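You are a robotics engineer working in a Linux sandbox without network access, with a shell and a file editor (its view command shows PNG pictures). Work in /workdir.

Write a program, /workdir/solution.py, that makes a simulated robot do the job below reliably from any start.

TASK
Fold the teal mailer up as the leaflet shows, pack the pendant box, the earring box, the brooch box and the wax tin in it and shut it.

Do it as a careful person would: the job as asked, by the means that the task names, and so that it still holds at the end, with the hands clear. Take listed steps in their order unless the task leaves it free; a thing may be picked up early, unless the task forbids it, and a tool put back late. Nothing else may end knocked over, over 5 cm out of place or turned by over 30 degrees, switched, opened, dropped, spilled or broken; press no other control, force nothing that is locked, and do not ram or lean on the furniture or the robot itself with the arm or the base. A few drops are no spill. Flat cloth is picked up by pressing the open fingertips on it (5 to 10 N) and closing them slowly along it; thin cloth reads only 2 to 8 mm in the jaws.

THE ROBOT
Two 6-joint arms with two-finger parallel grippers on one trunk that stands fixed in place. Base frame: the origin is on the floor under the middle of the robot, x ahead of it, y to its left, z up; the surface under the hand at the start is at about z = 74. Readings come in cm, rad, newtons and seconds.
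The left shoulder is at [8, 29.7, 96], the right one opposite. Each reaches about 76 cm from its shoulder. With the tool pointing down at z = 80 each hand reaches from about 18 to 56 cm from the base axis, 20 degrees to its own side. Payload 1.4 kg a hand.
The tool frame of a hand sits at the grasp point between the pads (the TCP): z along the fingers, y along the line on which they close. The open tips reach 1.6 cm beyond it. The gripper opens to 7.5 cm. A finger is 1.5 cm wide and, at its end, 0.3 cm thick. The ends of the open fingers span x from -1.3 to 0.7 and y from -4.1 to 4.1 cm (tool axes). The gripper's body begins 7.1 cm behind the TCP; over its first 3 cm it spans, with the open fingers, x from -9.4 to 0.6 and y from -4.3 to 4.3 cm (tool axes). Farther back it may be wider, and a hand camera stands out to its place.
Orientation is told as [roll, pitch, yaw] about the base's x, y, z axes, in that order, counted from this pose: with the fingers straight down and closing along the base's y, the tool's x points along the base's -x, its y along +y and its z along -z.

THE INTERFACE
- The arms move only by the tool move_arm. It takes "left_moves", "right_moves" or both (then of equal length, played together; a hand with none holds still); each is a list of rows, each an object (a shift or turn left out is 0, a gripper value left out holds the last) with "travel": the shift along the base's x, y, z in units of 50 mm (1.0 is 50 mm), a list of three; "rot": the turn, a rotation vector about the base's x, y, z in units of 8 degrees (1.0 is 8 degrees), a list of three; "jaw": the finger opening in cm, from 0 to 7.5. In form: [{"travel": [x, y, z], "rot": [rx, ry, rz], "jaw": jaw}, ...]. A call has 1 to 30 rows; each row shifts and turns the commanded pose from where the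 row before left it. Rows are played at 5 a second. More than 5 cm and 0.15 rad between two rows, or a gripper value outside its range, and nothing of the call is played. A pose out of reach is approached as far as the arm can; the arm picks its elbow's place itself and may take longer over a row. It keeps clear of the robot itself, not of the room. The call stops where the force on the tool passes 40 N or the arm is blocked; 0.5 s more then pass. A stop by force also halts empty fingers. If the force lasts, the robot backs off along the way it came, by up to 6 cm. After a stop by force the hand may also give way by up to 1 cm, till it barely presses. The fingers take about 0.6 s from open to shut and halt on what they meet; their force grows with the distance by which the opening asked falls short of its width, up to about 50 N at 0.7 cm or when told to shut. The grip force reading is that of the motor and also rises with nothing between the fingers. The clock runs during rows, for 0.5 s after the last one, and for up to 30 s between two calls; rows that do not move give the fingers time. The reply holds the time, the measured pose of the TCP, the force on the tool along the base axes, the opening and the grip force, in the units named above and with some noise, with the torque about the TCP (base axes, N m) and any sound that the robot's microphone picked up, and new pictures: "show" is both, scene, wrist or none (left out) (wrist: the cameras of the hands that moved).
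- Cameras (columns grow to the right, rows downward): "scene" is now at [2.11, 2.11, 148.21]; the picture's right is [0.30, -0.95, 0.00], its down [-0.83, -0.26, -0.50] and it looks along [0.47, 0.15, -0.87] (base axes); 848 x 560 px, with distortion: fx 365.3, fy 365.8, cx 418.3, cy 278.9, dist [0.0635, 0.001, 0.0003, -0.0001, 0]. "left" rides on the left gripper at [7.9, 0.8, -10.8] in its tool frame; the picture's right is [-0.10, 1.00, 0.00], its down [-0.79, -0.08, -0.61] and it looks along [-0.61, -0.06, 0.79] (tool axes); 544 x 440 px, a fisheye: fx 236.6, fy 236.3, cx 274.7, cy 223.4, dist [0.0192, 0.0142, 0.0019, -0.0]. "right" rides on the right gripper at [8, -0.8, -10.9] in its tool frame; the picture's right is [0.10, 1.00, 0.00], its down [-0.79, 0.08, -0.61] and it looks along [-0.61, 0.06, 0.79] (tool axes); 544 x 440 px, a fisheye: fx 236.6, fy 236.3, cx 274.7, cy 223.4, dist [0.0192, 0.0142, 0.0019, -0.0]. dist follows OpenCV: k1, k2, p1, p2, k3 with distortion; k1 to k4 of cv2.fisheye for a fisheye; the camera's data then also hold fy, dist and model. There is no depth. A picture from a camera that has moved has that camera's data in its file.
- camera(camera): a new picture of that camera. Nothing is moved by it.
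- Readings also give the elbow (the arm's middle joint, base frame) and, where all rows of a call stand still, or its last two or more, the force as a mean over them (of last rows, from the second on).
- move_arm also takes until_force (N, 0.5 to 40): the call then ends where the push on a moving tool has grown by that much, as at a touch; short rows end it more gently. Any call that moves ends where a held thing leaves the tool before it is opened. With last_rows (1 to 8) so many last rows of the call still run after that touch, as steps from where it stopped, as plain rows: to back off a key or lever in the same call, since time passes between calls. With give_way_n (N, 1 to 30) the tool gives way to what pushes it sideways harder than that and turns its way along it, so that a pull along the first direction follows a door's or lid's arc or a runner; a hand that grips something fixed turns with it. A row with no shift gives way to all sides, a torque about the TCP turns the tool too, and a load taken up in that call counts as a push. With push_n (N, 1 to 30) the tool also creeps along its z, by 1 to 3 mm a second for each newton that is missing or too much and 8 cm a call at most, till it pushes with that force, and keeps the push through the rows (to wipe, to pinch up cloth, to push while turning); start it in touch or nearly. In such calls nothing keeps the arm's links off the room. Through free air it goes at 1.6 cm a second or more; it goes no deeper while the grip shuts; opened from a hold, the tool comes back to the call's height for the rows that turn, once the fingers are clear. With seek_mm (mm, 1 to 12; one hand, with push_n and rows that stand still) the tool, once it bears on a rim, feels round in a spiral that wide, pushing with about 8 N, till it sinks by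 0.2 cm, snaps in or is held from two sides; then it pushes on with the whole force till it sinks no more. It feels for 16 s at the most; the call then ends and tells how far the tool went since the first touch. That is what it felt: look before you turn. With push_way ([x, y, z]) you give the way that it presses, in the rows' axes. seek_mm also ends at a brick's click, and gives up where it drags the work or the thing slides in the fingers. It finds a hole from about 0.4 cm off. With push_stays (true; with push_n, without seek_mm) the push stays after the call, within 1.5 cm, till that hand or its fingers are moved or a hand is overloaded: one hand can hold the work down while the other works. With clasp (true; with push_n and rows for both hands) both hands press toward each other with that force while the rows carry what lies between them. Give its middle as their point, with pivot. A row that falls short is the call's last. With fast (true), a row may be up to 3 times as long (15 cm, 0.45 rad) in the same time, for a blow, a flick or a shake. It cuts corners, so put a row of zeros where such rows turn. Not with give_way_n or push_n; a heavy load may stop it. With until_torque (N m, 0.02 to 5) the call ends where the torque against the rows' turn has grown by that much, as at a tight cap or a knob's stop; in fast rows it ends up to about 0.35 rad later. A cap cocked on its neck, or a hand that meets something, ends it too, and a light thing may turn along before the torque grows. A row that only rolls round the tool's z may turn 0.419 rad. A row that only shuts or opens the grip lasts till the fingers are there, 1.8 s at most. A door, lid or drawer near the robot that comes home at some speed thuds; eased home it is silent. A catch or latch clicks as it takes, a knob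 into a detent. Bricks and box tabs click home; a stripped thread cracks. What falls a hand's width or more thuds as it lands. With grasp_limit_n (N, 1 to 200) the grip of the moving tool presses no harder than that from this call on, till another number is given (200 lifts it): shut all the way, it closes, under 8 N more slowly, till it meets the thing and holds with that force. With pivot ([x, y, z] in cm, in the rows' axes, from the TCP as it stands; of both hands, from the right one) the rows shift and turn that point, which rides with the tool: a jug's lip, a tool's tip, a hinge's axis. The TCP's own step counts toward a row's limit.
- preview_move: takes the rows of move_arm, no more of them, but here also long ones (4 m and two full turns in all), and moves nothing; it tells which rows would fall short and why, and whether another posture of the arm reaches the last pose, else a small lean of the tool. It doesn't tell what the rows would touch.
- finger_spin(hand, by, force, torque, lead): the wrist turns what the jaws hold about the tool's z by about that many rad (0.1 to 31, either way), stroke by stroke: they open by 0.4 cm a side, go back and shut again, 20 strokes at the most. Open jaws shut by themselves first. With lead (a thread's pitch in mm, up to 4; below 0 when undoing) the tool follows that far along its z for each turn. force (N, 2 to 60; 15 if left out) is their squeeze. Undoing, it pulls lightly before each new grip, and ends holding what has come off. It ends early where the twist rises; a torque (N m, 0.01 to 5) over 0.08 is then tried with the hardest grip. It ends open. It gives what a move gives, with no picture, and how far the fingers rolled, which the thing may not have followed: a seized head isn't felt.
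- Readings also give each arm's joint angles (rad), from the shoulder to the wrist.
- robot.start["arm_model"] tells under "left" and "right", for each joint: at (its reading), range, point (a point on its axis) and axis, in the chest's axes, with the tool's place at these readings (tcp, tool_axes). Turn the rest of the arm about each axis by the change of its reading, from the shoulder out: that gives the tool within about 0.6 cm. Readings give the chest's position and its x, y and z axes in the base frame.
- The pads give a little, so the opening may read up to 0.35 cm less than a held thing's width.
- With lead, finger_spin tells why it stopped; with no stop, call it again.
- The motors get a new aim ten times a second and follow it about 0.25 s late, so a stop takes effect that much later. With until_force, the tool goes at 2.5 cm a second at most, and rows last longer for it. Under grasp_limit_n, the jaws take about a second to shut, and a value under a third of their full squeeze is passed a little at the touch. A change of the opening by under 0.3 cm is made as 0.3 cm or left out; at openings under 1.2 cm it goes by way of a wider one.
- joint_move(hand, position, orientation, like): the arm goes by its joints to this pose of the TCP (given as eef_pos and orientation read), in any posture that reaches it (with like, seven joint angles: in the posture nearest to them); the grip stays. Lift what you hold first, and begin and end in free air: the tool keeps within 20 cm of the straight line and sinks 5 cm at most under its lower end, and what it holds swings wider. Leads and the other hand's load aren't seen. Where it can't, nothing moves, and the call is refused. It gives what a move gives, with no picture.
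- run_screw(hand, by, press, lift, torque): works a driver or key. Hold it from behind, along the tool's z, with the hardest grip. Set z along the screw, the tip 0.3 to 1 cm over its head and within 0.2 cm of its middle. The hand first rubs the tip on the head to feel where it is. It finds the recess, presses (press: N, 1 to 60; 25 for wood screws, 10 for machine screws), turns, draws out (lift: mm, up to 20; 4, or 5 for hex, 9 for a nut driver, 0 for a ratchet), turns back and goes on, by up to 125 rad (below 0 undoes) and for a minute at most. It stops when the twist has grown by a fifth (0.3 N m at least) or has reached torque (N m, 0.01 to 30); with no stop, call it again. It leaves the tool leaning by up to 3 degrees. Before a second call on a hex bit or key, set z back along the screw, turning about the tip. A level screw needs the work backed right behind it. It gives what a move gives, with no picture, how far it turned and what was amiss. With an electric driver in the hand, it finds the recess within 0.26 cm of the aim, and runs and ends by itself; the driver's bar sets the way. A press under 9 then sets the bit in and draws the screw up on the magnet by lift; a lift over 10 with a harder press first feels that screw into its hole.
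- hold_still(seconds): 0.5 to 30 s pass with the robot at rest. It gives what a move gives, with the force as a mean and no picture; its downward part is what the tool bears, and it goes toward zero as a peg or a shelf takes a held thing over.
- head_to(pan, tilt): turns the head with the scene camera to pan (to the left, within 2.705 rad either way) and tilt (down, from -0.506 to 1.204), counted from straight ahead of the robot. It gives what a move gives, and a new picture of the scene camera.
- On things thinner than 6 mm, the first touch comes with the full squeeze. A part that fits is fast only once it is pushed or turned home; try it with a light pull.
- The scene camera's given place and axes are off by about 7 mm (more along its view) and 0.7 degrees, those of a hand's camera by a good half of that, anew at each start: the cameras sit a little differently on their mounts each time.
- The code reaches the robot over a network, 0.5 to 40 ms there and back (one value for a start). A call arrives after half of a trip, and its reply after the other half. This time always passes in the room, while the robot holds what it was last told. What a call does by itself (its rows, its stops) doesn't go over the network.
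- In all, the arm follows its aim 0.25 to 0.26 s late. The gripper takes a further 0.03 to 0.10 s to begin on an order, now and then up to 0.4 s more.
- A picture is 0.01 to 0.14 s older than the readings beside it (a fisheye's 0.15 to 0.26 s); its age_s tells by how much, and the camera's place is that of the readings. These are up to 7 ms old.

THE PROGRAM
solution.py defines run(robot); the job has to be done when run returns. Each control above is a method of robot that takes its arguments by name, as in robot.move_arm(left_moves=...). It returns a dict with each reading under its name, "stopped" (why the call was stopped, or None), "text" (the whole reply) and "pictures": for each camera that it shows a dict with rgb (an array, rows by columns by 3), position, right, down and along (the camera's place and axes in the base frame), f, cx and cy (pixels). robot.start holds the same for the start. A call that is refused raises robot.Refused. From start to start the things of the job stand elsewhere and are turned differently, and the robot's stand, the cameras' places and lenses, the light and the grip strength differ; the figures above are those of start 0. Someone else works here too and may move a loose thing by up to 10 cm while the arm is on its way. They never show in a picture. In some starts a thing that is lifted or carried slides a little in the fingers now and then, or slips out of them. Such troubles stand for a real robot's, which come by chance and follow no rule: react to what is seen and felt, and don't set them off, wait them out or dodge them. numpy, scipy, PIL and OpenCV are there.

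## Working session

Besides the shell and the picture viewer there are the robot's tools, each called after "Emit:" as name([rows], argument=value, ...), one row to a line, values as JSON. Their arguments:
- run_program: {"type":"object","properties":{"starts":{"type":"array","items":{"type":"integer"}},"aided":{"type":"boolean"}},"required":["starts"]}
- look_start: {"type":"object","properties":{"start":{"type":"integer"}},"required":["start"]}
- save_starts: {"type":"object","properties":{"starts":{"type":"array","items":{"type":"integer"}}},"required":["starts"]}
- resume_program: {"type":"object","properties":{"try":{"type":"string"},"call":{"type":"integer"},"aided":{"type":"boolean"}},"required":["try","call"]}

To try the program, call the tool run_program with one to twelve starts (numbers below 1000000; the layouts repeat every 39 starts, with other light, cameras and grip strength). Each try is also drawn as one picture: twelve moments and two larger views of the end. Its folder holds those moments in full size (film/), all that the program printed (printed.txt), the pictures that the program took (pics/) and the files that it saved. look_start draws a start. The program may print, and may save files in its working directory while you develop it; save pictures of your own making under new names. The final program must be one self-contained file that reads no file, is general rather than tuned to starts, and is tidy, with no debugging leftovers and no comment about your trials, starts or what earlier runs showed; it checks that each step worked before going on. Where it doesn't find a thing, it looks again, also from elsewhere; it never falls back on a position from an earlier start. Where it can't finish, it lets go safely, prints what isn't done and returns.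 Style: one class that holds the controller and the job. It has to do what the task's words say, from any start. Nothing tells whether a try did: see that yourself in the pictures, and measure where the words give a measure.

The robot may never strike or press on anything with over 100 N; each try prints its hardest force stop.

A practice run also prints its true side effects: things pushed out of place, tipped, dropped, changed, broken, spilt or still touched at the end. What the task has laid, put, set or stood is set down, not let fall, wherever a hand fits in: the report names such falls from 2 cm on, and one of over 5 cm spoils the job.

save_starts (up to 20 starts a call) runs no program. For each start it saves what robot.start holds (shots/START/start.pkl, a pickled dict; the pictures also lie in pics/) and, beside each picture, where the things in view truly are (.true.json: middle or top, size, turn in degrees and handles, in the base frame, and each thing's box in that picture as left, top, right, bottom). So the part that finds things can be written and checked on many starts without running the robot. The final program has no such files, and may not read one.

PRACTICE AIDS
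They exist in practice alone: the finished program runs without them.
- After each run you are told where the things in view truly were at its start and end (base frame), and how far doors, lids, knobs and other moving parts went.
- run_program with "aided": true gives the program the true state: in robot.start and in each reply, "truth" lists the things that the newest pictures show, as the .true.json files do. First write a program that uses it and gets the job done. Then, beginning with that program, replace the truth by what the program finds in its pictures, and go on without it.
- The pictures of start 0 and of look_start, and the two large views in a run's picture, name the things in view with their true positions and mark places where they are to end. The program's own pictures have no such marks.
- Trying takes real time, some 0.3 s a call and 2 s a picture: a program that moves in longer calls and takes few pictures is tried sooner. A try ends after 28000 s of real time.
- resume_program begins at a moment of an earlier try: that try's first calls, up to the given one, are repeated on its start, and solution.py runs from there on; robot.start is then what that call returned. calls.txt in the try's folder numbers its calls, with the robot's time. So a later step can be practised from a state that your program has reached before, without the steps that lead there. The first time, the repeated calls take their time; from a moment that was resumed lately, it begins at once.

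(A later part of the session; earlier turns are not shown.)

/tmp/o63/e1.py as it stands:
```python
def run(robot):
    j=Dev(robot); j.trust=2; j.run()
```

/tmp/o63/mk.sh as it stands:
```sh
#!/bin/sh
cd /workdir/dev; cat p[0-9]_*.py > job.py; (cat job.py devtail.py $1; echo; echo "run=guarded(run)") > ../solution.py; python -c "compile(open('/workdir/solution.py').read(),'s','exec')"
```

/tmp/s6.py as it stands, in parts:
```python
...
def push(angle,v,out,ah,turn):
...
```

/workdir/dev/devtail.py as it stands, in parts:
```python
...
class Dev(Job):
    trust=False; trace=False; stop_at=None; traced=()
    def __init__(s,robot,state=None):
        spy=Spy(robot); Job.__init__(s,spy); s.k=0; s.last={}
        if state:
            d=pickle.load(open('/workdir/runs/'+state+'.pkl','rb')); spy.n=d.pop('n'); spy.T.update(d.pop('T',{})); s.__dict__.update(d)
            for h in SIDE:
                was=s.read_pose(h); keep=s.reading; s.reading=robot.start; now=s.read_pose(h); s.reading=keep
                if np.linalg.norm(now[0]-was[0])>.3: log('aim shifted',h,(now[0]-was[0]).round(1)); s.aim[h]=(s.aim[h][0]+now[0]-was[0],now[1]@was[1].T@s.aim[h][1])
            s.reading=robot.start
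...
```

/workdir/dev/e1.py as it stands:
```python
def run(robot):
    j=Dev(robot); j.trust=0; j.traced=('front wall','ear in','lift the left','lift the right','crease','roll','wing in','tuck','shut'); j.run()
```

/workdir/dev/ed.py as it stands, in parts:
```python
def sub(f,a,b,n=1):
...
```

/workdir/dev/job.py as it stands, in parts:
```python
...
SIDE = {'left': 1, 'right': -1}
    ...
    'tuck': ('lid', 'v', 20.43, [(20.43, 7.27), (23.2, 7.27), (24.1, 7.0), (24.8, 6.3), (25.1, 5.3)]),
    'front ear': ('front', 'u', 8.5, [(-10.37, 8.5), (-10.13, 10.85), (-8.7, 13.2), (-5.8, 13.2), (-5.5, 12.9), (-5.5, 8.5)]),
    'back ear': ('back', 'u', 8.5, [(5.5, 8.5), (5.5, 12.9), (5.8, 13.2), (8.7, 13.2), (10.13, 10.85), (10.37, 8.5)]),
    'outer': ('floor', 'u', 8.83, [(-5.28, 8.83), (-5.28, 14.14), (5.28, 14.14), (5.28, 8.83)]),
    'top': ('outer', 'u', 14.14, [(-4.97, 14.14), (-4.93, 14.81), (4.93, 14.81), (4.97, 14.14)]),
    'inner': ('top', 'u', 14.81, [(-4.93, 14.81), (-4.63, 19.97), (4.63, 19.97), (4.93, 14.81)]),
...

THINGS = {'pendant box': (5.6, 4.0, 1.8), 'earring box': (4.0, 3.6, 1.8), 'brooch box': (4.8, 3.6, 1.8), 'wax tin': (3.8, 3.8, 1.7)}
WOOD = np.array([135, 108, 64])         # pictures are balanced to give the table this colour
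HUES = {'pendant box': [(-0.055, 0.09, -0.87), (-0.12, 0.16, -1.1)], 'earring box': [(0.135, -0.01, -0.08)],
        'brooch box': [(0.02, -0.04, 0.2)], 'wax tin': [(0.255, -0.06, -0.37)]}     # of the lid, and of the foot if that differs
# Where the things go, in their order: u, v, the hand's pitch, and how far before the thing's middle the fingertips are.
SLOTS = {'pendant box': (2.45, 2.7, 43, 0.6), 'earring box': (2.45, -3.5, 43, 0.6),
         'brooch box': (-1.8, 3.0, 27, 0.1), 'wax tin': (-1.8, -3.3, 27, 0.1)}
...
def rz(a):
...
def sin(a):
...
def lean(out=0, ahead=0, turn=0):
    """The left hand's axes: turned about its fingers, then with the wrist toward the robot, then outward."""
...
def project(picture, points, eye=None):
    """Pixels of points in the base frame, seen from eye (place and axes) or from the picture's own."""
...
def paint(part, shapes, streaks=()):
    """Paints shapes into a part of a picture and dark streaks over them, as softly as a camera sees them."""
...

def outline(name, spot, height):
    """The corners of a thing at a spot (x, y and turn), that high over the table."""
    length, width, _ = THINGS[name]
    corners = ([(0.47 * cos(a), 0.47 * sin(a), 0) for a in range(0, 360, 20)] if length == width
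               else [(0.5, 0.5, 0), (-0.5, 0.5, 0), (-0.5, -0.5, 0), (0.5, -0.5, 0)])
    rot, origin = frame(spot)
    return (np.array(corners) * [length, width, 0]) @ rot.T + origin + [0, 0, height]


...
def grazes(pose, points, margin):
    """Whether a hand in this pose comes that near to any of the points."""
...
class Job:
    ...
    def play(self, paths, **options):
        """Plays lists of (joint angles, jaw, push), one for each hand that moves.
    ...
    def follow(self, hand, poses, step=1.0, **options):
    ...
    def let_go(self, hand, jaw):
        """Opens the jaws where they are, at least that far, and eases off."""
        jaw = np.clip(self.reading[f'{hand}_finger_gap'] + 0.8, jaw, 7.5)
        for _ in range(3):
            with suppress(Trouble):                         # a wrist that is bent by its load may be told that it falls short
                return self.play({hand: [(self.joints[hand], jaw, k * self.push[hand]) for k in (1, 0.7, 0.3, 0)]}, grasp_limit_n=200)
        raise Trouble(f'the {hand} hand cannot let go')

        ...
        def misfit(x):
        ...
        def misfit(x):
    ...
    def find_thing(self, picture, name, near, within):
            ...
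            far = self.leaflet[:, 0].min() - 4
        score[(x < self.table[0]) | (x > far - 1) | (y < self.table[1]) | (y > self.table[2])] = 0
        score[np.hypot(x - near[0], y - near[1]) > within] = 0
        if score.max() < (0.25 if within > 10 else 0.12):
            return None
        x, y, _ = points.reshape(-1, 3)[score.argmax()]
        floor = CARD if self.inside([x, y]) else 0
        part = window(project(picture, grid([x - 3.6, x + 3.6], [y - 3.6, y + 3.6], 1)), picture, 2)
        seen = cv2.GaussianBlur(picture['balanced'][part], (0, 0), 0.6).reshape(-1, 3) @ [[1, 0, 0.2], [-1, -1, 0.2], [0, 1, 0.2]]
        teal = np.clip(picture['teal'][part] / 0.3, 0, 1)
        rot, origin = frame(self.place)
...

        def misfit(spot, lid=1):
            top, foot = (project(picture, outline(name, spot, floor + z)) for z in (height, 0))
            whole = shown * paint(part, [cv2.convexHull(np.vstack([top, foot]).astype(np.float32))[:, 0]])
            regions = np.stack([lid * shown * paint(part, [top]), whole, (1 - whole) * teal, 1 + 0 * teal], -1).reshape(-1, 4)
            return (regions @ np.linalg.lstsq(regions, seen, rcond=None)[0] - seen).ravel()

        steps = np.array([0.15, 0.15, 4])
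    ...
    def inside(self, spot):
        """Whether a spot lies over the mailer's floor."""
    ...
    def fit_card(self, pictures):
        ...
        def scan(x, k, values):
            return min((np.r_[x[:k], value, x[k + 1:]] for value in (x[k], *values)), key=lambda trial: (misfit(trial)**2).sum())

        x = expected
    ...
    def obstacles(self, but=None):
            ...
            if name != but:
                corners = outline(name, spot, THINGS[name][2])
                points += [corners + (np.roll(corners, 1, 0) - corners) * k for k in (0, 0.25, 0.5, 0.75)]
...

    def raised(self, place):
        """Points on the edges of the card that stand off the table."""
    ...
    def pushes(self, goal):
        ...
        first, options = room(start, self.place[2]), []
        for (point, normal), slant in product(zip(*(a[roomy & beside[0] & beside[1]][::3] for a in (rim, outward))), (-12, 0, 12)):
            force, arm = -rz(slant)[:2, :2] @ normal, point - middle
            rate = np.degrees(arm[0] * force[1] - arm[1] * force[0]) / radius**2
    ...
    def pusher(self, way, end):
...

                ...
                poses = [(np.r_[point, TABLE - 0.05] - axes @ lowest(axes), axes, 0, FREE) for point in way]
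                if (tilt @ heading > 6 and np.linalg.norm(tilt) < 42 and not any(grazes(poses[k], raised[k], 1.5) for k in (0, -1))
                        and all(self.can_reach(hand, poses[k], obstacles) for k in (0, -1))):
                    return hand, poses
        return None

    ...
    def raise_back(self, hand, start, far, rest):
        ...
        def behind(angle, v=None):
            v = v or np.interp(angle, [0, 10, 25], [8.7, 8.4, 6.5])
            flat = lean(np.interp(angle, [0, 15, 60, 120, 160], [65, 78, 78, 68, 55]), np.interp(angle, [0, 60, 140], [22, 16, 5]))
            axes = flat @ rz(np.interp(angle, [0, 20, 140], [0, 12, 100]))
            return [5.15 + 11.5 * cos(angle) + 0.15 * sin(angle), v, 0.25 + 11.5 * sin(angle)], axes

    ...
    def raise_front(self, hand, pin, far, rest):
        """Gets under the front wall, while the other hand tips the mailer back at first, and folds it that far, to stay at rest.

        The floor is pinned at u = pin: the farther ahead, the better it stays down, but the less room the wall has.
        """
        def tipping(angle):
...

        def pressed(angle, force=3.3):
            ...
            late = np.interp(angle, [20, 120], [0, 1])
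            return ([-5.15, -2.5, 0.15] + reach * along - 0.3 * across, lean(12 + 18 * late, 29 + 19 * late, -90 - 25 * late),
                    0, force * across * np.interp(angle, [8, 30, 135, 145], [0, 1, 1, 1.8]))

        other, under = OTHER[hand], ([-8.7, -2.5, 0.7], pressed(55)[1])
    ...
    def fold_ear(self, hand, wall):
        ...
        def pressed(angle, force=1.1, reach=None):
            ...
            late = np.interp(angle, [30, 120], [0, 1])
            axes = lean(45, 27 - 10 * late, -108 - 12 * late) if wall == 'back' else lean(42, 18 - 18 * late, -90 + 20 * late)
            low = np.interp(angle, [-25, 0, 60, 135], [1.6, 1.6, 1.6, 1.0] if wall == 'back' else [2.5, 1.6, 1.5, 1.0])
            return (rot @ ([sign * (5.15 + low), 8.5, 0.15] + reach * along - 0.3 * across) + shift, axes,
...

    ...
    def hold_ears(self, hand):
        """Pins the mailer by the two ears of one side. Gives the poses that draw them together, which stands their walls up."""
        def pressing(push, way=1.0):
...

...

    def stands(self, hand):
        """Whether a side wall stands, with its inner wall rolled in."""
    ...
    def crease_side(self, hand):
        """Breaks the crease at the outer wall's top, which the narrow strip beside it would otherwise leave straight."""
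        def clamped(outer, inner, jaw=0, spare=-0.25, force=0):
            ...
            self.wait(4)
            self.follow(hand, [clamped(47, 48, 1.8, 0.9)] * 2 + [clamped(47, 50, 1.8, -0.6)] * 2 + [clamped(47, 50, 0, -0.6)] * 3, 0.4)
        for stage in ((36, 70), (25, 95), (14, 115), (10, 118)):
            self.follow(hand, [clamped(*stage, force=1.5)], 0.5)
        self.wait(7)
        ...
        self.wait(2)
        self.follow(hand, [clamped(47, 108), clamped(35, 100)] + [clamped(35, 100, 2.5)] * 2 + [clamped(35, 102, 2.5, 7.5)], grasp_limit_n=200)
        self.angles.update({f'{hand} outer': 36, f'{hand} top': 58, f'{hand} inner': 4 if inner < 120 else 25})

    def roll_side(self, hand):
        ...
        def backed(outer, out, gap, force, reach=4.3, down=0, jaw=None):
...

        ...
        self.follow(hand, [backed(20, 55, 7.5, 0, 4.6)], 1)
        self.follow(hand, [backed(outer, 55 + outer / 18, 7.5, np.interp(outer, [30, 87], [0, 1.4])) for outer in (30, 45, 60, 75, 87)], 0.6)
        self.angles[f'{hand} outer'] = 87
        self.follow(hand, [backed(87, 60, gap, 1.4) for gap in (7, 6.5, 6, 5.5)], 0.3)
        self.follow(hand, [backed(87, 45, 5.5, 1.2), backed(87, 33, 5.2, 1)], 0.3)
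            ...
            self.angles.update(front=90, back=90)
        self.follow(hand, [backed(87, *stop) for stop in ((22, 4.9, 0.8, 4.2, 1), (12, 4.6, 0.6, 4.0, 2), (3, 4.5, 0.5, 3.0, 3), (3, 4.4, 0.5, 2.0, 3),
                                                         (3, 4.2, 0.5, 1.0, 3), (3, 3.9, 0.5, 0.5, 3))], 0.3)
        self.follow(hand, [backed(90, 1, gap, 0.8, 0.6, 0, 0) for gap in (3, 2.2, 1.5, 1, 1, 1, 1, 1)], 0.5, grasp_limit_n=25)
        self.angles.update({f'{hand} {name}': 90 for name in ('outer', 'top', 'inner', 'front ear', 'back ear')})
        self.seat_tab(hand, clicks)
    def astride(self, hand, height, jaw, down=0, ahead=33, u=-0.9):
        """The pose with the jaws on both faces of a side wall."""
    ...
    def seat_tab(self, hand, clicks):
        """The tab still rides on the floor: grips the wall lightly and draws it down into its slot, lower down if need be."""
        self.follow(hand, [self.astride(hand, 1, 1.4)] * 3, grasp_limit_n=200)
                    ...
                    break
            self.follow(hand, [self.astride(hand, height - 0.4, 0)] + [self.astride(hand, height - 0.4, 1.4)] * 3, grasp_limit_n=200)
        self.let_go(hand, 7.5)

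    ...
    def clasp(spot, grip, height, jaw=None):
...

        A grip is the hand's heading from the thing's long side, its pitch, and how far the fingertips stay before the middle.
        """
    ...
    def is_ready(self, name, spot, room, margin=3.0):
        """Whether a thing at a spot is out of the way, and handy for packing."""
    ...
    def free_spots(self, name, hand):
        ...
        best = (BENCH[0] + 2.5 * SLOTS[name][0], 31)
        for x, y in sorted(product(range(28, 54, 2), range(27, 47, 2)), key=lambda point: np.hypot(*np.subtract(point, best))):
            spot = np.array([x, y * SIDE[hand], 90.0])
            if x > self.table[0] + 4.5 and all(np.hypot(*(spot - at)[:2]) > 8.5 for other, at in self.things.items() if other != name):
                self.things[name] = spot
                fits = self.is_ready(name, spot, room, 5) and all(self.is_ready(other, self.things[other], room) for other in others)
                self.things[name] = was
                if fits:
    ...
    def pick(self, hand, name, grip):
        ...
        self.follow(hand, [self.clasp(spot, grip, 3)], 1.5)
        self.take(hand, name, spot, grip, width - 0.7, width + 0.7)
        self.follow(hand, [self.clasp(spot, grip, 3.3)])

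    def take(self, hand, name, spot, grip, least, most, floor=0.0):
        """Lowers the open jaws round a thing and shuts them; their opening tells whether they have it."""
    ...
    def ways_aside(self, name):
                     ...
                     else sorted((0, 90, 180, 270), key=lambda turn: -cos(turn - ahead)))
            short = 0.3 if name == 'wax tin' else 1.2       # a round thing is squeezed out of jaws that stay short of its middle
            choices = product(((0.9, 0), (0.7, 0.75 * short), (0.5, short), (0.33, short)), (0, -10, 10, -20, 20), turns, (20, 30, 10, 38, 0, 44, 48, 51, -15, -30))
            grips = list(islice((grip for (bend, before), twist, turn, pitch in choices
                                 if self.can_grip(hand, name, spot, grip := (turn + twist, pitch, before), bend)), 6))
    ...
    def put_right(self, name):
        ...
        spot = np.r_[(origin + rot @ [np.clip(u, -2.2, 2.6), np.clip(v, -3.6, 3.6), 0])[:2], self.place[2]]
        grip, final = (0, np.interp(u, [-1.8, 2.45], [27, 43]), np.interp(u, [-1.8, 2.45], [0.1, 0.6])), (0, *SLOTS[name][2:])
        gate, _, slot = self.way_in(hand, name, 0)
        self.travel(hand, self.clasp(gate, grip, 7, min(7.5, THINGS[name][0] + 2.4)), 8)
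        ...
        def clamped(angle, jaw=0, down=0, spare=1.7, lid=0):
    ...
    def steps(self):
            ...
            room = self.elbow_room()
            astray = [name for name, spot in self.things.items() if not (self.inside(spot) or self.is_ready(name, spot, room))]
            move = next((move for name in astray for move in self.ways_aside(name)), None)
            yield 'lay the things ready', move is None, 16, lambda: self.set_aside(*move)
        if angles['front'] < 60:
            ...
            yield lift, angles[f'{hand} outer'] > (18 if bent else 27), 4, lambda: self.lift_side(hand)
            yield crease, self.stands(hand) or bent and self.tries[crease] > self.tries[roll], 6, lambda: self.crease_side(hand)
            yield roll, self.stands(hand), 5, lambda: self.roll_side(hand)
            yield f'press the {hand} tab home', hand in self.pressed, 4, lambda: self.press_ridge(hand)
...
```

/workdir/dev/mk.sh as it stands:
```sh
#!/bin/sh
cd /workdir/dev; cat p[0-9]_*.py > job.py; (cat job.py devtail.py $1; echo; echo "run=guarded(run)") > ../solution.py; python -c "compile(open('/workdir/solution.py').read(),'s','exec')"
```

```bash
cd /workdir/dev; cat > /tmp/tidy.py <<'EOF'
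from ed import *
f='p1_head.py'
sub(f,"""    'front ear': ('front', 'u', 8.5, [(-10.37, 8.5), (-10.13, 10.85), (-8.7, 13.2), (-5.8, 13.2), (-5.5, 12.9), (-5.5, 8.5)]),
    'back ear': ('back', 'u', 8.5, [(5.5, 8.5), (5.5, 12.9), (5.8, 13.2), (8.7, 13.2), (10.13, 10.85), (10.37, 8.5)]),
""","""    'front ear': ('front', 'u', 8.5, [(-10.37, 8.5), (-10.13, 10.85), (-8.7, 13.2), (-5.8, 13.2), (-5.5, 12.9),
                                      (-5.5, 8.5)]),
    'back ear': ('back', 'u', 8.5, [(5.5, 8.5), (5.5, 12.9), (5.8, 13.2), (8.7, 13.2), (10.13, 10.85), (10.37, 8.5)]),
""")
sub(f,"""THINGS = {'pendant box': (5.6, 4.0, 1.8), 'earring box': (4.0, 3.6, 1.8), 'brooch box': (4.8, 3.6, 1.8), 'wax tin': (3.8, 3.8, 1.7)}
""","""THINGS = {'pendant box': (5.6, 4.0, 1.8), 'earring box': (4.0, 3.6, 1.8),
          'brooch box': (4.8, 3.6, 1.8), 'wax tin': (3.8, 3.8, 1.7)}
""")
sub(f,"""HUES = {'pendant box': [(-0.055, 0.09, -0.87), (-0.12, 0.16, -1.1)], 'earring box': [(0.135, -0.01, -0.08)],
        'brooch box': [(0.02, -0.04, 0.2)], 'wax tin': [(0.255, -0.06, -0.37)]}     # of the lid, and of the foot if that differs
""","""# Redness, blueness and brightness of each thing's lid, and of its foot if that differs.
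HUES = {'pendant box': [(-0.055, 0.09, -0.87), (-0.12, 0.16, -1.1)], 'earring box': [(0.135, -0.01, -0.08)],
        'brooch box': [(0.02, -0.04, 0.2)], 'wax tin': [(0.255, -0.06, -0.37)]}
""")
sub(f,"def outline(name, spot, height):","def corners_of(name, spot, height):")
sub('p4_see.py',"project(picture, outline(name, spot, floor + z))","project(picture, corners_of(name, spot, floor + z))")
sub('p5_move.py',"corners = outline(name, spot,","corners = corners_of(name, spot,")
f='p2_arm.py'
sub(f,"""        for _ in range(3):
            with suppress(Trouble):                         # a wrist that is bent by its load may be told that it falls short
                return self.play({hand: [(self.joints[hand], jaw, k * self.push[hand]) for k in (1, 0.7, 0.3, 0)]}, grasp_limit_n=200)
""","""        for _ in range(3):                                  # a wrist that is bent by its load may seem to fall short
            with suppress(Trouble):
                path = [(self.joints[hand], jaw, k * self.push[hand]) for k in (1, 0.7, 0.3, 0)]
                return self.play({hand: path}, grasp_limit_n=200)
""")
s=open('p3_cal.py').read(); open('p3_cal.py','w').write(s.rstrip('\n')+'\n')
f='p4_see.py'
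sub(f,"""        seen = cv2.GaussianBlur(picture['balanced'][part], (0, 0), 0.6).reshape(-1, 3) @ [[1, 0, 0.2], [-1, -1, 0.2], [0, 1, 0.2]]
""","""        colours = cv2.GaussianBlur(picture['balanced'][part], (0, 0), 0.6).reshape(-1, 3)
        colours = colours @ [[1, 0, 0.2], [-1, -1, 0.2], [0, 1, 0.2]]       # hue counts for more than brightness
""")
sub(f,"""            regions = np.stack([lid * shown * paint(part, [top]), whole, (1 - whole) * teal, 1 + 0 * teal], -1).reshape(-1, 4)
            return (regions @ np.linalg.lstsq(regions, seen, rcond=None)[0] - seen).ravel()
""","""            regions = np.dstack([lid * shown * paint(part, [top]), whole, (1 - whole) * teal, np.ones_like(teal)])
            regions = regions.reshape(-1, 4)
            return (regions @ np.linalg.lstsq(regions, colours, rcond=None)[0] - colours).ravel()
""")
sub(f,"""            return min((np.r_[x[:k], value, x[k + 1:]] for value in (x[k], *values)), key=lambda trial: (misfit(trial)**2).sum())
""","""            trials = [np.r_[x[:k], value, x[k + 1:]] for value in (x[k], *values)]
            return min(trials, key=lambda trial: (misfit(trial)**2).sum())
""")
f='p5_move.py'
sub(f,"""        for (point, normal), slant in product(zip(*(a[roomy & beside[0] & beside[1]][::3] for a in (rim, outward))), (-12, 0, 12)):
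""","""        fit = roomy & beside[0] & beside[1]
        for (point, normal), slant in product(zip(rim[fit][::3], outward[fit][::3]), (-12, 0, 12)):
""")
sub(f,"""                if (tilt @ heading > 6 and np.linalg.norm(tilt) < 42 and not any(grazes(poses[k], raised[k], 1.5) for k in (0, -1))
                        and all(""","""                if (tilt @ heading > 6 and np.linalg.norm(tilt) < 42
                        and not any(grazes(poses[k], raised[k], 1.5) for k in (0, -1))
                        and all(""")
f='p6_fold.py'
sub(f,"""            flat = lean(np.interp(angle, [0, 15, 60, 120, 160], [65, 78, 78, 68, 55]), np.interp(angle, [0, 60, 140], [22, 16, 5]))
            axes = flat @ rz(np.interp(angle, [0, 20, 140], [0, 12, 100]))
""","""            out = np.interp(angle, [0, 15, 60, 120, 160], [65, 78, 78, 68, 55])
            axes = lean(out, np.interp(angle, [0, 60, 140], [22, 16, 5])) @ rz(np.interp(angle, [0, 20, 140], [0, 12, 100]))
""")
sub(f,'''"""Gets under the front wall, while the other hand tips the mailer back at first, and folds it that far, to stay at rest.

        The floor is pinned at u = pin: the farther ahead, the better it stays down, but the less room the wall has.
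''','''"""Gets under the front wall and folds it over that far, to stay at rest.

        The other hand tips the mailer back at first, and then pins the floor at u = pin: the farther
        ahead, the better the floor stays down, but the less room the wall has.
''')
sub(f,"""            return ([-5.15, -2.5, 0.15] + reach * along - 0.3 * across, lean(12 + 18 * late, 29 + 19 * late, -90 - 25 * late),
                    0, force""","""            return ([-5.15, -2.5, 0.15] + reach * along - 0.3 * across,
                    lean(12 + 18 * late, 29 + 19 * late, -90 - 25 * late),
                    0, force""")
sub(f,"""            axes = lean(45, 27 - 10 * late, -108 - 12 * late) if wall == 'back' else lean(42, 18 - 18 * late, -90 + 20 * late)
""","""            axes = (lean(45, 27 - 10 * late, -108 - 12 * late) if wall == 'back'
                    else lean(42, 18 - 18 * late, -90 + 20 * late))
""")
sub(f,"Pins the mailer by the two ears of one side. Gives the poses that draw them together, which stands their walls up.","Pins the mailer by the two ears of one side. Gives the poses that draw them together and stand their walls up.")
sub(f,"""            self.follow(hand, [clamped(47, 48, 1.8, 0.9)] * 2 + [clamped(47, 50, 1.8, -0.6)] * 2 + [clamped(47, 50, 0, -0.6)] * 3, 0.4)
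""","""            self.follow(hand, [clamped(47, 48, 1.8, 0.9)] * 2 + [clamped(47, 50, 1.8, -0.6)] * 2
                        + [clamped(47, 50, 0, -0.6)] * 3, 0.4)
""")
sub(f,"""        self.follow(hand, [clamped(47, 108), clamped(35, 100)] + [clamped(35, 100, 2.5)] * 2 + [clamped(35, 102, 2.5, 7.5)], grasp_limit_n=200)
""","""        self.follow(hand, [clamped(47, 108), clamped(35, 100), *[clamped(35, 100, 2.5)] * 2, clamped(35, 102, 2.5, 7.5)],
                    grasp_limit_n=200)
""")
sub(f,"""        self.follow(hand, [backed(outer, 55 + outer / 18, 7.5, np.interp(outer, [30, 87], [0, 1.4])) for outer in (30, 45, 60, 75, 87)], 0.6)
""","""        self.follow(hand, [backed(outer, 55 + outer / 18, 7.5, np.interp(outer, [30, 87], [0, 1.4]))
                           for outer in (30, 45, 60, 75, 87)], 0.6)
""")
sub(f,"""        self.follow(hand, [backed(87, *stop) for stop in ((22, 4.9, 0.8, 4.2, 1), (12, 4.6, 0.6, 4.0, 2), (3, 4.5, 0.5, 3.0, 3), (3, 4.4, 0.5, 2.0, 3),
                                                         (3, 4.2, 0.5, 1.0, 3), (3, 3.9, 0.5, 0.5, 3))], 0.3)
        self.follow(hand, [backed(90, 1, gap, 0.8, 0.6, 0, 0) for gap in (3, 2.2, 1.5, 1, 1, 1, 1, 1)], 0.5, grasp_limit_n=25)
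""","""        way_down = ((22, 4.9, 0.8, 4.2, 1), (12, 4.6, 0.6, 4.0, 2), (3, 4.5, 0.5, 3.0, 3),
                    (3, 4.4, 0.5, 2.0, 3), (3, 4.2, 0.5, 1.0, 3), (3, 3.9, 0.5, 0.5, 3))
        self.follow(hand, [backed(87, *stop) for stop in way_down], 0.3)
        squeeze = [backed(90, 1, gap, 0.8, 0.6, 0, 0) for gap in (3, 2.2, 1.5, 1, 1, 1, 1, 1)]
        self.follow(hand, squeeze, 0.5, grasp_limit_n=25)
""")
sub(f,"The tab still rides on the floor: grips the wall lightly and draws it down into its slot, lower down if need be.","Grips the wall lightly, lower down if need be, and draws its tab off the floor and down into the slot.")
sub(f,"""            self.follow(hand, [self.astride(hand, height - 0.4, 0)] + [self.astride(hand, height - 0.4, 1.4)] * 3, grasp_limit_n=200)
""","""            self.follow(hand, [self.astride(hand, height - 0.4, jaw) for jaw in (0, 1.4, 1.4, 1.4)], grasp_limit_n=200)
""")
f='p7_pack.py'
sub(f,"A grip is the hand's heading from the thing's long side, its pitch, and how far the fingertips stay before the middle.","A grip is the hand's heading from the thing's long side, its pitch, and how far the tips stay before the middle.")
sub(f,"""        for x, y in sorted(product(range(28, 54, 2), range(27, 47, 2)), key=lambda point: np.hypot(*np.subtract(point, best))):
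            spot = np.array([x, y * SIDE[hand], 90.0])
            if x > self.table[0] + 4.5 and all(np.hypot(*(spot - at)[:2]) > 8.5 for other, at in self.things.items() if other != name):
                self.things[name] = spot
                fits = self.is_ready(name, spot, room, 5) and all(self.is_ready(other, self.things[other], room) for other in others)
""","""        taken = [spot for other, spot in self.things.items() if other != name]
        for x, y in sorted(product(range(28, 54, 2), range(27, 47, 2)), key=lambda at: np.hypot(*np.subtract(at, best))):
            spot = np.array([x, y * SIDE[hand], 90.0])
            if x > self.table[0] + 4.5 and all(np.hypot(*(spot - at)[:2]) > 8.5 for at in taken):
                self.things[name] = spot
                fits = (self.is_ready(name, spot, room, 5)
                        and all(self.is_ready(other, self.things[other], room) for other in others))
""")
sub(f,"""            short = 0.3 if name == 'wax tin' else 1.2       # a round thing is squeezed out of jaws that stay short of its middle
            choices = product(((0.9, 0), (0.7, 0.75 * short), (0.5, short), (0.33, short)), (0, -10, 10, -20, 20), turns, (20, 30, 10, 38, 0, 44, 48, 51, -15, -30))
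""","""            short = 0.3 if name == 'wax tin' else 1.2       # a round thing slips from jaws that stay short of its middle
            choices = product(((0.9, 0), (0.7, 0.75 * short), (0.5, short), (0.33, short)), (0, -10, 10, -20, 20), turns,
                              (20, 30, 10, 38, 0, 44, 48, 51, -15, -30))
""")
sub(f,"""        grip, final = (0, np.interp(u, [-1.8, 2.45], [27, 43]), np.interp(u, [-1.8, 2.45], [0.1, 0.6])), (0, *SLOTS[name][2:])
""","""        grip = (0, np.interp(u, [-1.8, 2.45], [27, 43]), np.interp(u, [-1.8, 2.45], [0.1, 0.6]))
        final = (0, *SLOTS[name][2:])
""")
f='p9_main.py'
sub(f,"""            astray = [name for name, spot in self.things.items() if not (self.inside(spot) or self.is_ready(name, spot, room))]
""","""            astray = [name for name, spot in self.things.items()
                      if not (self.inside(spot) or self.is_ready(name, spot, room))]
""")
sub(f,"""            yield crease, self.stands(hand) or bent and self.tries[crease] > self.tries[roll], 6, lambda: self.crease_side(hand)
""","""            creased = self.stands(hand) or bent and self.tries[crease] > self.tries[roll]
            yield crease, creased, 6, lambda: self.crease_side(hand)
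""")
# the crease line must come after the lift line
sub('devtail.py',"trust=False; trace=False;","misfit=0; trust=False; trace=False;")
EOF
PYTHONPATH=.:$PYTHONPATH python /tmp/tidy.py; ./mk.sh e1.py; awk 'length>125{print FILENAME":"FNR":"length": "$0}' p[0-9]_*.py; grep -n "outline(" *.py | grep -v job.py; grep -n -B3 -A3 "# ---- looking" job.py; grep -n -A8 "lift, crease, roll =" p9_main.py; grep -l "jaws missed" ../runs/*/log.txt | tail -20
```

```text
v4.py:9:        for z in(0,1.8): cv2.polylines(im,[((project(p,outline(k,sp,z))-[x,y]+.5)*8).astype(np.int32)],True,col)
vis0.py:8:def outline(H=HALF):
vis1.py:41:    P,N,I=samples(outline(H),ds); F=rv([0,0,yaw])
740-        self.place, self.flaws = split(fit.x)
741-        self.scene_flaws = self.flaws.pop('scene')
742-
743:    # ---- looking ----
744-
745-    def survey(self, picture):
746-        """Finds the table's near edge and its ends, and the foot of whatever stands behind the flat mailer."""
40:            lift, crease, roll = f'lift the {hand} wall', f'crease the {hand} wall', f'roll the {hand} wall in'
41-            bent = angles[f'{hand} top'] + angles[f'{hand} inner'] > 40
42-            yield lift, angles[f'{hand} outer'] > (18 if bent else 27), 4, lambda: self.lift_side(hand)
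43-            creased = self.stands(hand) or bent and self.tries[crease] > self.tries[roll]
44-            yield crease, creased, 6, lambda: self.crease_side(hand)
45-            yield roll, self.stands(hand), 5, lambda: self.roll_side(hand)
46-            yield f'press the {hand} tab home', hand in self.pressed, 4, lambda: self.press_ridge(hand)
47-        self.boxed, angles['front'], angles['back'] = True, 90, 90
48-        if not self.packed:
../runs/063_start1/log.txt
../runs/067_start4/log.txt
../runs/072_start17/log.txt
../runs/076_start73/log.txt
../runs/085_start91/log.txt
../runs/092_start107/log.txt
../runs/092_start112/log.txt
../runs/108_start126/log.txt
../runs/108_start134/log.txt
../runs/108_start150/log.txt
../runs/121_start122/log.txt
```

```bash
cd /workdir/dev; for r in 108_start126 108_start134 108_start150; do echo == $r; grep -n -B4 -A3 "jaws missed" ../runs/$r/log.txt | cut -c1-220; done
```

```text
== 108_start126
1-   [54] t66 P[46.6 -9.2 15.8] err [0. 0. 0.] |  | BAD pend [ 0.9 -0.3  0.1] | fit 0.005 cpu 8
2-1 lay the things ready
3-  wrist brooch box was [ 71.2 -20.  140.5] got [ 71.5 -20.1 138.8] true [ 71.3 -19.4 139.8]
4:  TROUBLE the jaws missed the brooch box set_aside:1391 > pick:1355
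5-   [67] t95 P[46.6 -9.2 15.9] err [ 0.  -0.   0.1] |  | BAD pend [ 0.8 -0.4  1.1] | fit 0.005 cpu 4
6-2 lay the things ready #1
7-  wrist brooch box was [ 71.3 -20.1 137.8] got [ 71.6 -20.2 137.4] true [ 71.5 -19.6 138.8]
8:  TROUBLE the jaws missed the brooch box set_aside:1391 > pick:1355
9-   [79] t118 P[46.6 -9.2 15.9] err [ 0.  -0.   0.1] |  | BAD pend [ 0.8 -0.3  0.4], wax  [ 0.6 -0.4  0. ] | fit 0.005 cpu 4
10-3 lay the things ready #2
11-  wrist brooch box was [ 71.3 -20.1 136.6] got [ 71.6 -20.3 137. ] true [ 71.5 -19.6 138.8]
12:  TROUBLE the jaws missed the brooch box set_aside:1391 > pick:1355
13-   [91] t141 P[46.6 -9.2 15.9] err [ 0. -0.  0.] |  | BAD pend [ 0.8 -0.3  0.3] | fit 0.005 cpu 4
14-4 lay the things ready #3
15-  wrist brooch box was [ 71.4 -20.  136.7] got [ 71.6 -20.2 136.1] true [ 71.5 -19.5 137.8]
16:  TROUBLE the jaws missed the brooch box set_aside:1391 > pick:1355
17-   [103] t164 P[46.6 -9.2 15.9] err [ 0. -0.  0.] |  | BAD pend [ 0.9 -0.3  0.6] | fit 0.005 cpu 5
18-5 lay the things ready #4
19-  wrist brooch box was [ 71.4 -20.  134.7] got [ 71.5 -20.1 141.7] true [ 71.5 -19.5 137.8]
== 108_start134
70-  wrist pendant box was [47.8 30.9 63.6] got [47.9 30.8 63. ] true [  48.3   30.2 -116.4]
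71-   [592] t1093 P[41.5  0.9 -2.7] err [ 0.5  0.3 -0.1] |  | BAD earr [1.3 0.3 0.7], broo [1.3 0.1 1.1], wax  [-0.7  0.4  0. ] | fit 0.049 cpu 2
72-32 pack the earring box
73-  wrist earring box was [ 44.2 -28.2 145.4] got [ 44.  -28.5 146.1] true [ 42.8 -28.5 -35.4]
74:  TROUBLE the jaws missed the earring box pack:1400 > pick:1355
75-   [604] t1113 P[41.5  0.9 -2.7] err [ 0.5  0.3 -0.2] |  | BAD earr [ 1.1  0.4 -1. ], broo [1.4 0.1 0.4], wax  [-0.6  0.4  0. ] | fit 0.049 cpu 2
76-33 lay the things ready #3
77-  wrist earring box was [ 46.9 -20.1 146.7] got [ 46.6 -20.3  61.3] true [ 45.8 -20.5 -32.4]
== 108_start150
3-  wrist wax tin was [47.8 19.6 10.7] got [47.8 19.7 62.7] true [ 47.8  19.6 -55.1]
4-   [70] t95 P[42.6  2.6  5.5] err [-0. -0.  0.] |  | fit 0.008 cpu 5
5-2 lay the things ready #1
6-  wrist earring box was [ 59.5 -17.  114.2] got [ 59.5 -17.2 115.4] true [ 59.5 -17.  -66.1]
7:  TROUBLE the jaws missed the earring box set_aside:1391 > pick:1355
8-   [82] t119 P[42.6  2.6  5.5] err [ 0.  0. -0.] |  | fit 0.008 cpu 4
9-3 lay the things ready #2
10-  wrist earring box was [ 61.8 -12.6 112.4] got [ 61.8 -12.8 113.3] true [ 61.7 -12.6 -68.1]
```

```bash
cd /workdir/dev; sed -n 1,45p ../runs/108_start126/trace.txt | cut -c1-200; sed -n 19,30p ../runs/108_start126/log.txt | cut -c1-200
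```

```text
   [54] t66 P[46.6 -9.2 15.8] err [0. 0. 0.] |  | BAD pend [ 0.9 -0.3  0.1] | fit 0.005 cpu 8
1 lay the things ready
 55 travel r 21.1,17.1,8.2 e0.0,0.1,0.2 g7.0/0 F-0,0,1  47.1 -8.4 17.0
  wrist brooch box was [ 71.2 -20.  140.5] got [ 71.5 -20.1 138.8] true [ 71.3 -19.4 139.8]
 58 pick r 21.3,17.2,4.0 e0.1,-0.0,0.2 g7.0/0 F5,0,-1 
 59 pick r 21.3,17.2,1.0 e0.0,-0.0,0.2 g7.0/0 F-2,-0,1 
 60 pick r 21.4,17.2,0.8 e0.1,0.0,0.0 g5.7/15 F-0,-0,0 
  TROUBLE the jaws missed the brooch box set_aside:1391 > pick:1355
 61 let_go r 21.4,17.2,0.8 e0.1,0.0,0.0 g7.5/0 F-1,-0,0 
   [67] t95 P[46.6 -9.2 15.9] err [ 0.  -0.   0.1] |  | BAD pend [ 0.8 -0.4  1.1] | fit 0.005 cpu 4
2 lay the things ready #1
 68 travel r 21.2,17.3,8.1 e0.1,0.1,0.1 g7.0/0 F-4,0,1 
  wrist brooch box was [ 71.3 -20.1 137.8] got [ 71.6 -20.2 137.4] true [ 71.5 -19.6 138.8]
 71 pick r 21.4,17.3,4.0 e0.1,-0.0,0.2 g7.0/0 F-4,-0,1 
 72 pick r 21.4,17.4,1.0 e0.1,-0.0,0.2 g7.0/0 F-0,1,1 
 73 pick r 21.4,17.4,0.8 e0.1,-0.0,-0.0 g5.7/15 F-0,-0,1 
  TROUBLE the jaws missed the brooch box set_aside:1391 > pick:1355
 74 let_go r 21.4,17.4,0.8 e0.1,-0.0,-0.0 g7.5/0 F0,-1,0 
   [79] t118 P[46.6 -9.2 15.9] err [ 0.  -0.   0.1] |  | BAD pend [ 0.8 -0.3  0.4], wax  [ 0.6 -0.4  0. ] | fit 0.005 cpu 4
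3 lay the things ready #2
 80 travel r 21.1,17.2,8.2 e0.0,-0.0,0.2 g7.0/0 F-5,-0,0 
  wrist brooch box was [ 71.3 -20.1 136.6] got [ 71.6 -20.3 137. ] true [ 71.5 -19.6 138.8]
 83 pick r 21.3,17.5,3.9 e0.0,-0.1,0.1 g7.0/0 F-6,0,2 
 84 pick r 21.3,17.5,1.0 e0.1,-0.0,0.2 g7.0/0 F-5,0,2 
 85 pick r 21.3,17.5,0.9 e0.1,-0.0,0.2 g5.7/15 F-3,-0,1 
  TROUBLE the jaws missed the brooch box set_aside:1391 > pick:1355
 86 let_go r 21.3,17.5,0.9 e0.1,-0.0,0.1 g7.5/0 F-1,1,-0 
   [91] t141 P[46.6 -9.2 15.9] err [ 0. -0.  0.] |  | BAD pend [ 0.8 -0.3  0.3] | fit 0.005 cpu 4
4 lay the things ready #3
 92 travel r 21.2,17.3,8.2 e0.0,0.1,0.2 g7.0/0 F-3,-1,0 
  wrist brooch box was [ 71.4 -20.  136.7] got [ 71.6 -20.2 136.1] true [ 71.5 -19.5 137.8]
 95 pick r 21.3,17.3,3.9 e0.0,-0.1,0.1 g7.0/0 F5,0,-1 
 96 pick r 21.3,17.4,1.0 e0.0,-0.0,0.2 g7.0/0 F-4,-0,1 
 97 pick r 21.4,17.3,1.0 e0.1,-0.0,0.2 g5.7/15 F-2,-0,1 
  TROUBLE the jaws missed the brooch box set_aside:1391 > pick:1355
 98 let_go r 21.4,17.3,1.0 e0.1,-0.0,0.2 g7.5/0 F-3,0,0 
   [103] t164 P[46.6 -9.2 15.9] err [ 0. -0.  0.] |  | BAD pend [ 0.9 -0.3  0.6] | fit 0.005 cpu 5
5 lay the things ready #4
 104 travel r 21.2,17.3,8.3 e0.1,0.1,0.3 g7.0/0 F-4,0,1 
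  wrist brooch box was [ 71.4 -20.  134.7] got [ 71.5 -20.1 141.7] true [ 71.5 -19.5 137.8]
 107 pick r 21.3,17.2,4.0 e0.1,-0.1,0.2 g7.0/0 F-7,-0,2 
 108 pick r 21.2,17.3,1.0 e-0.0,-0.0,0.2 g7.0/0 F-3,1,1 
 109 pick r 21.3,17.3,1.0 e0.0,-0.0,0.2 g5.2/14 F-1,0,0 
 110 pick r 21.2,17.3,4.0 e-0.1,-0.0,-0.1 g5.1/14 F-5,-0,1 
 111 set_as r -14.0,18.8,4.0 e0.0,-0.0,-0.1 g5.1/14 F2,0,-0 
  wrist brooch box was [ 71.4 -20.  134.7] got [ 71.5 -20.1 141.7] true [ 71.5 -19.5 137.8]
   [118] t194 P[46.6 -9.2 15.9] err [0. 0. 0.] |  | BAD pend [ 0.8 -0.3  0.5], wax  [ 0.6 -0.4  0. ] | fit 0.006 cpu 4
6 lay the things ready #5
  wrist earring box was [ 65.  -27.4  30.2] got [ 65.3 -27.4  30.6] true [ 65.3 -27.   28.8]
   [133] t223 P[46.6 -9.2 15.9] err [0. 0. 0.] |  | BAD pend [ 0.8 -0.3  0.5] | fit 0.006 cpu 4
7 lay the things ready #6
  wrist wax tin was [68.3 12.  27.3] got [ 68.2  12.2 -75.3] true [ 67.7  12.4 108.8]
   [148] t252 P[46.6 -9.2 15.9] err [0.  0.  0.1] |  | BAD pend [ 0.8 -0.3  1.4], wax  [0.8 0.3 0. ] | fit 0.006 cpu 5
8 lay the things ready #7
  wrist pendant box was [ 65.1  29.2 103.2] got [ 64.9  29.3 101.9] true [ 64.3  29.5 -78.2]
   [163] t279 P[46.6 -9.2 15.9] err [0.  0.  0.1] |  | BAD pend [ 0.8  0.  -0. ], wax  [0.8 0.2 0. ] | fit 0.006 cpu 4
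9 push the mailer into place
```

```bash
cd /workdir/dev; python - <<'EOF'
from ed import *
sub('p7_pack.py',"""        self.take(hand, name, spot, grip, width - 0.7, width + 0.7)
""","""        self.take(hand, name, spot, grip, width - 0.7, width + 0.7 + abs(sin(2 * grip[0])))      # a slanted grip reads wider
""")
EOF
./mk.sh e1.py; awk 'length>125{print FILENAME":"FNR":"length": "$0}' p[0-9]_*.py; cp job.py ../solution.py; wc ../solution.py
```

```text
 1693 11947 94320 ../solution.py
```

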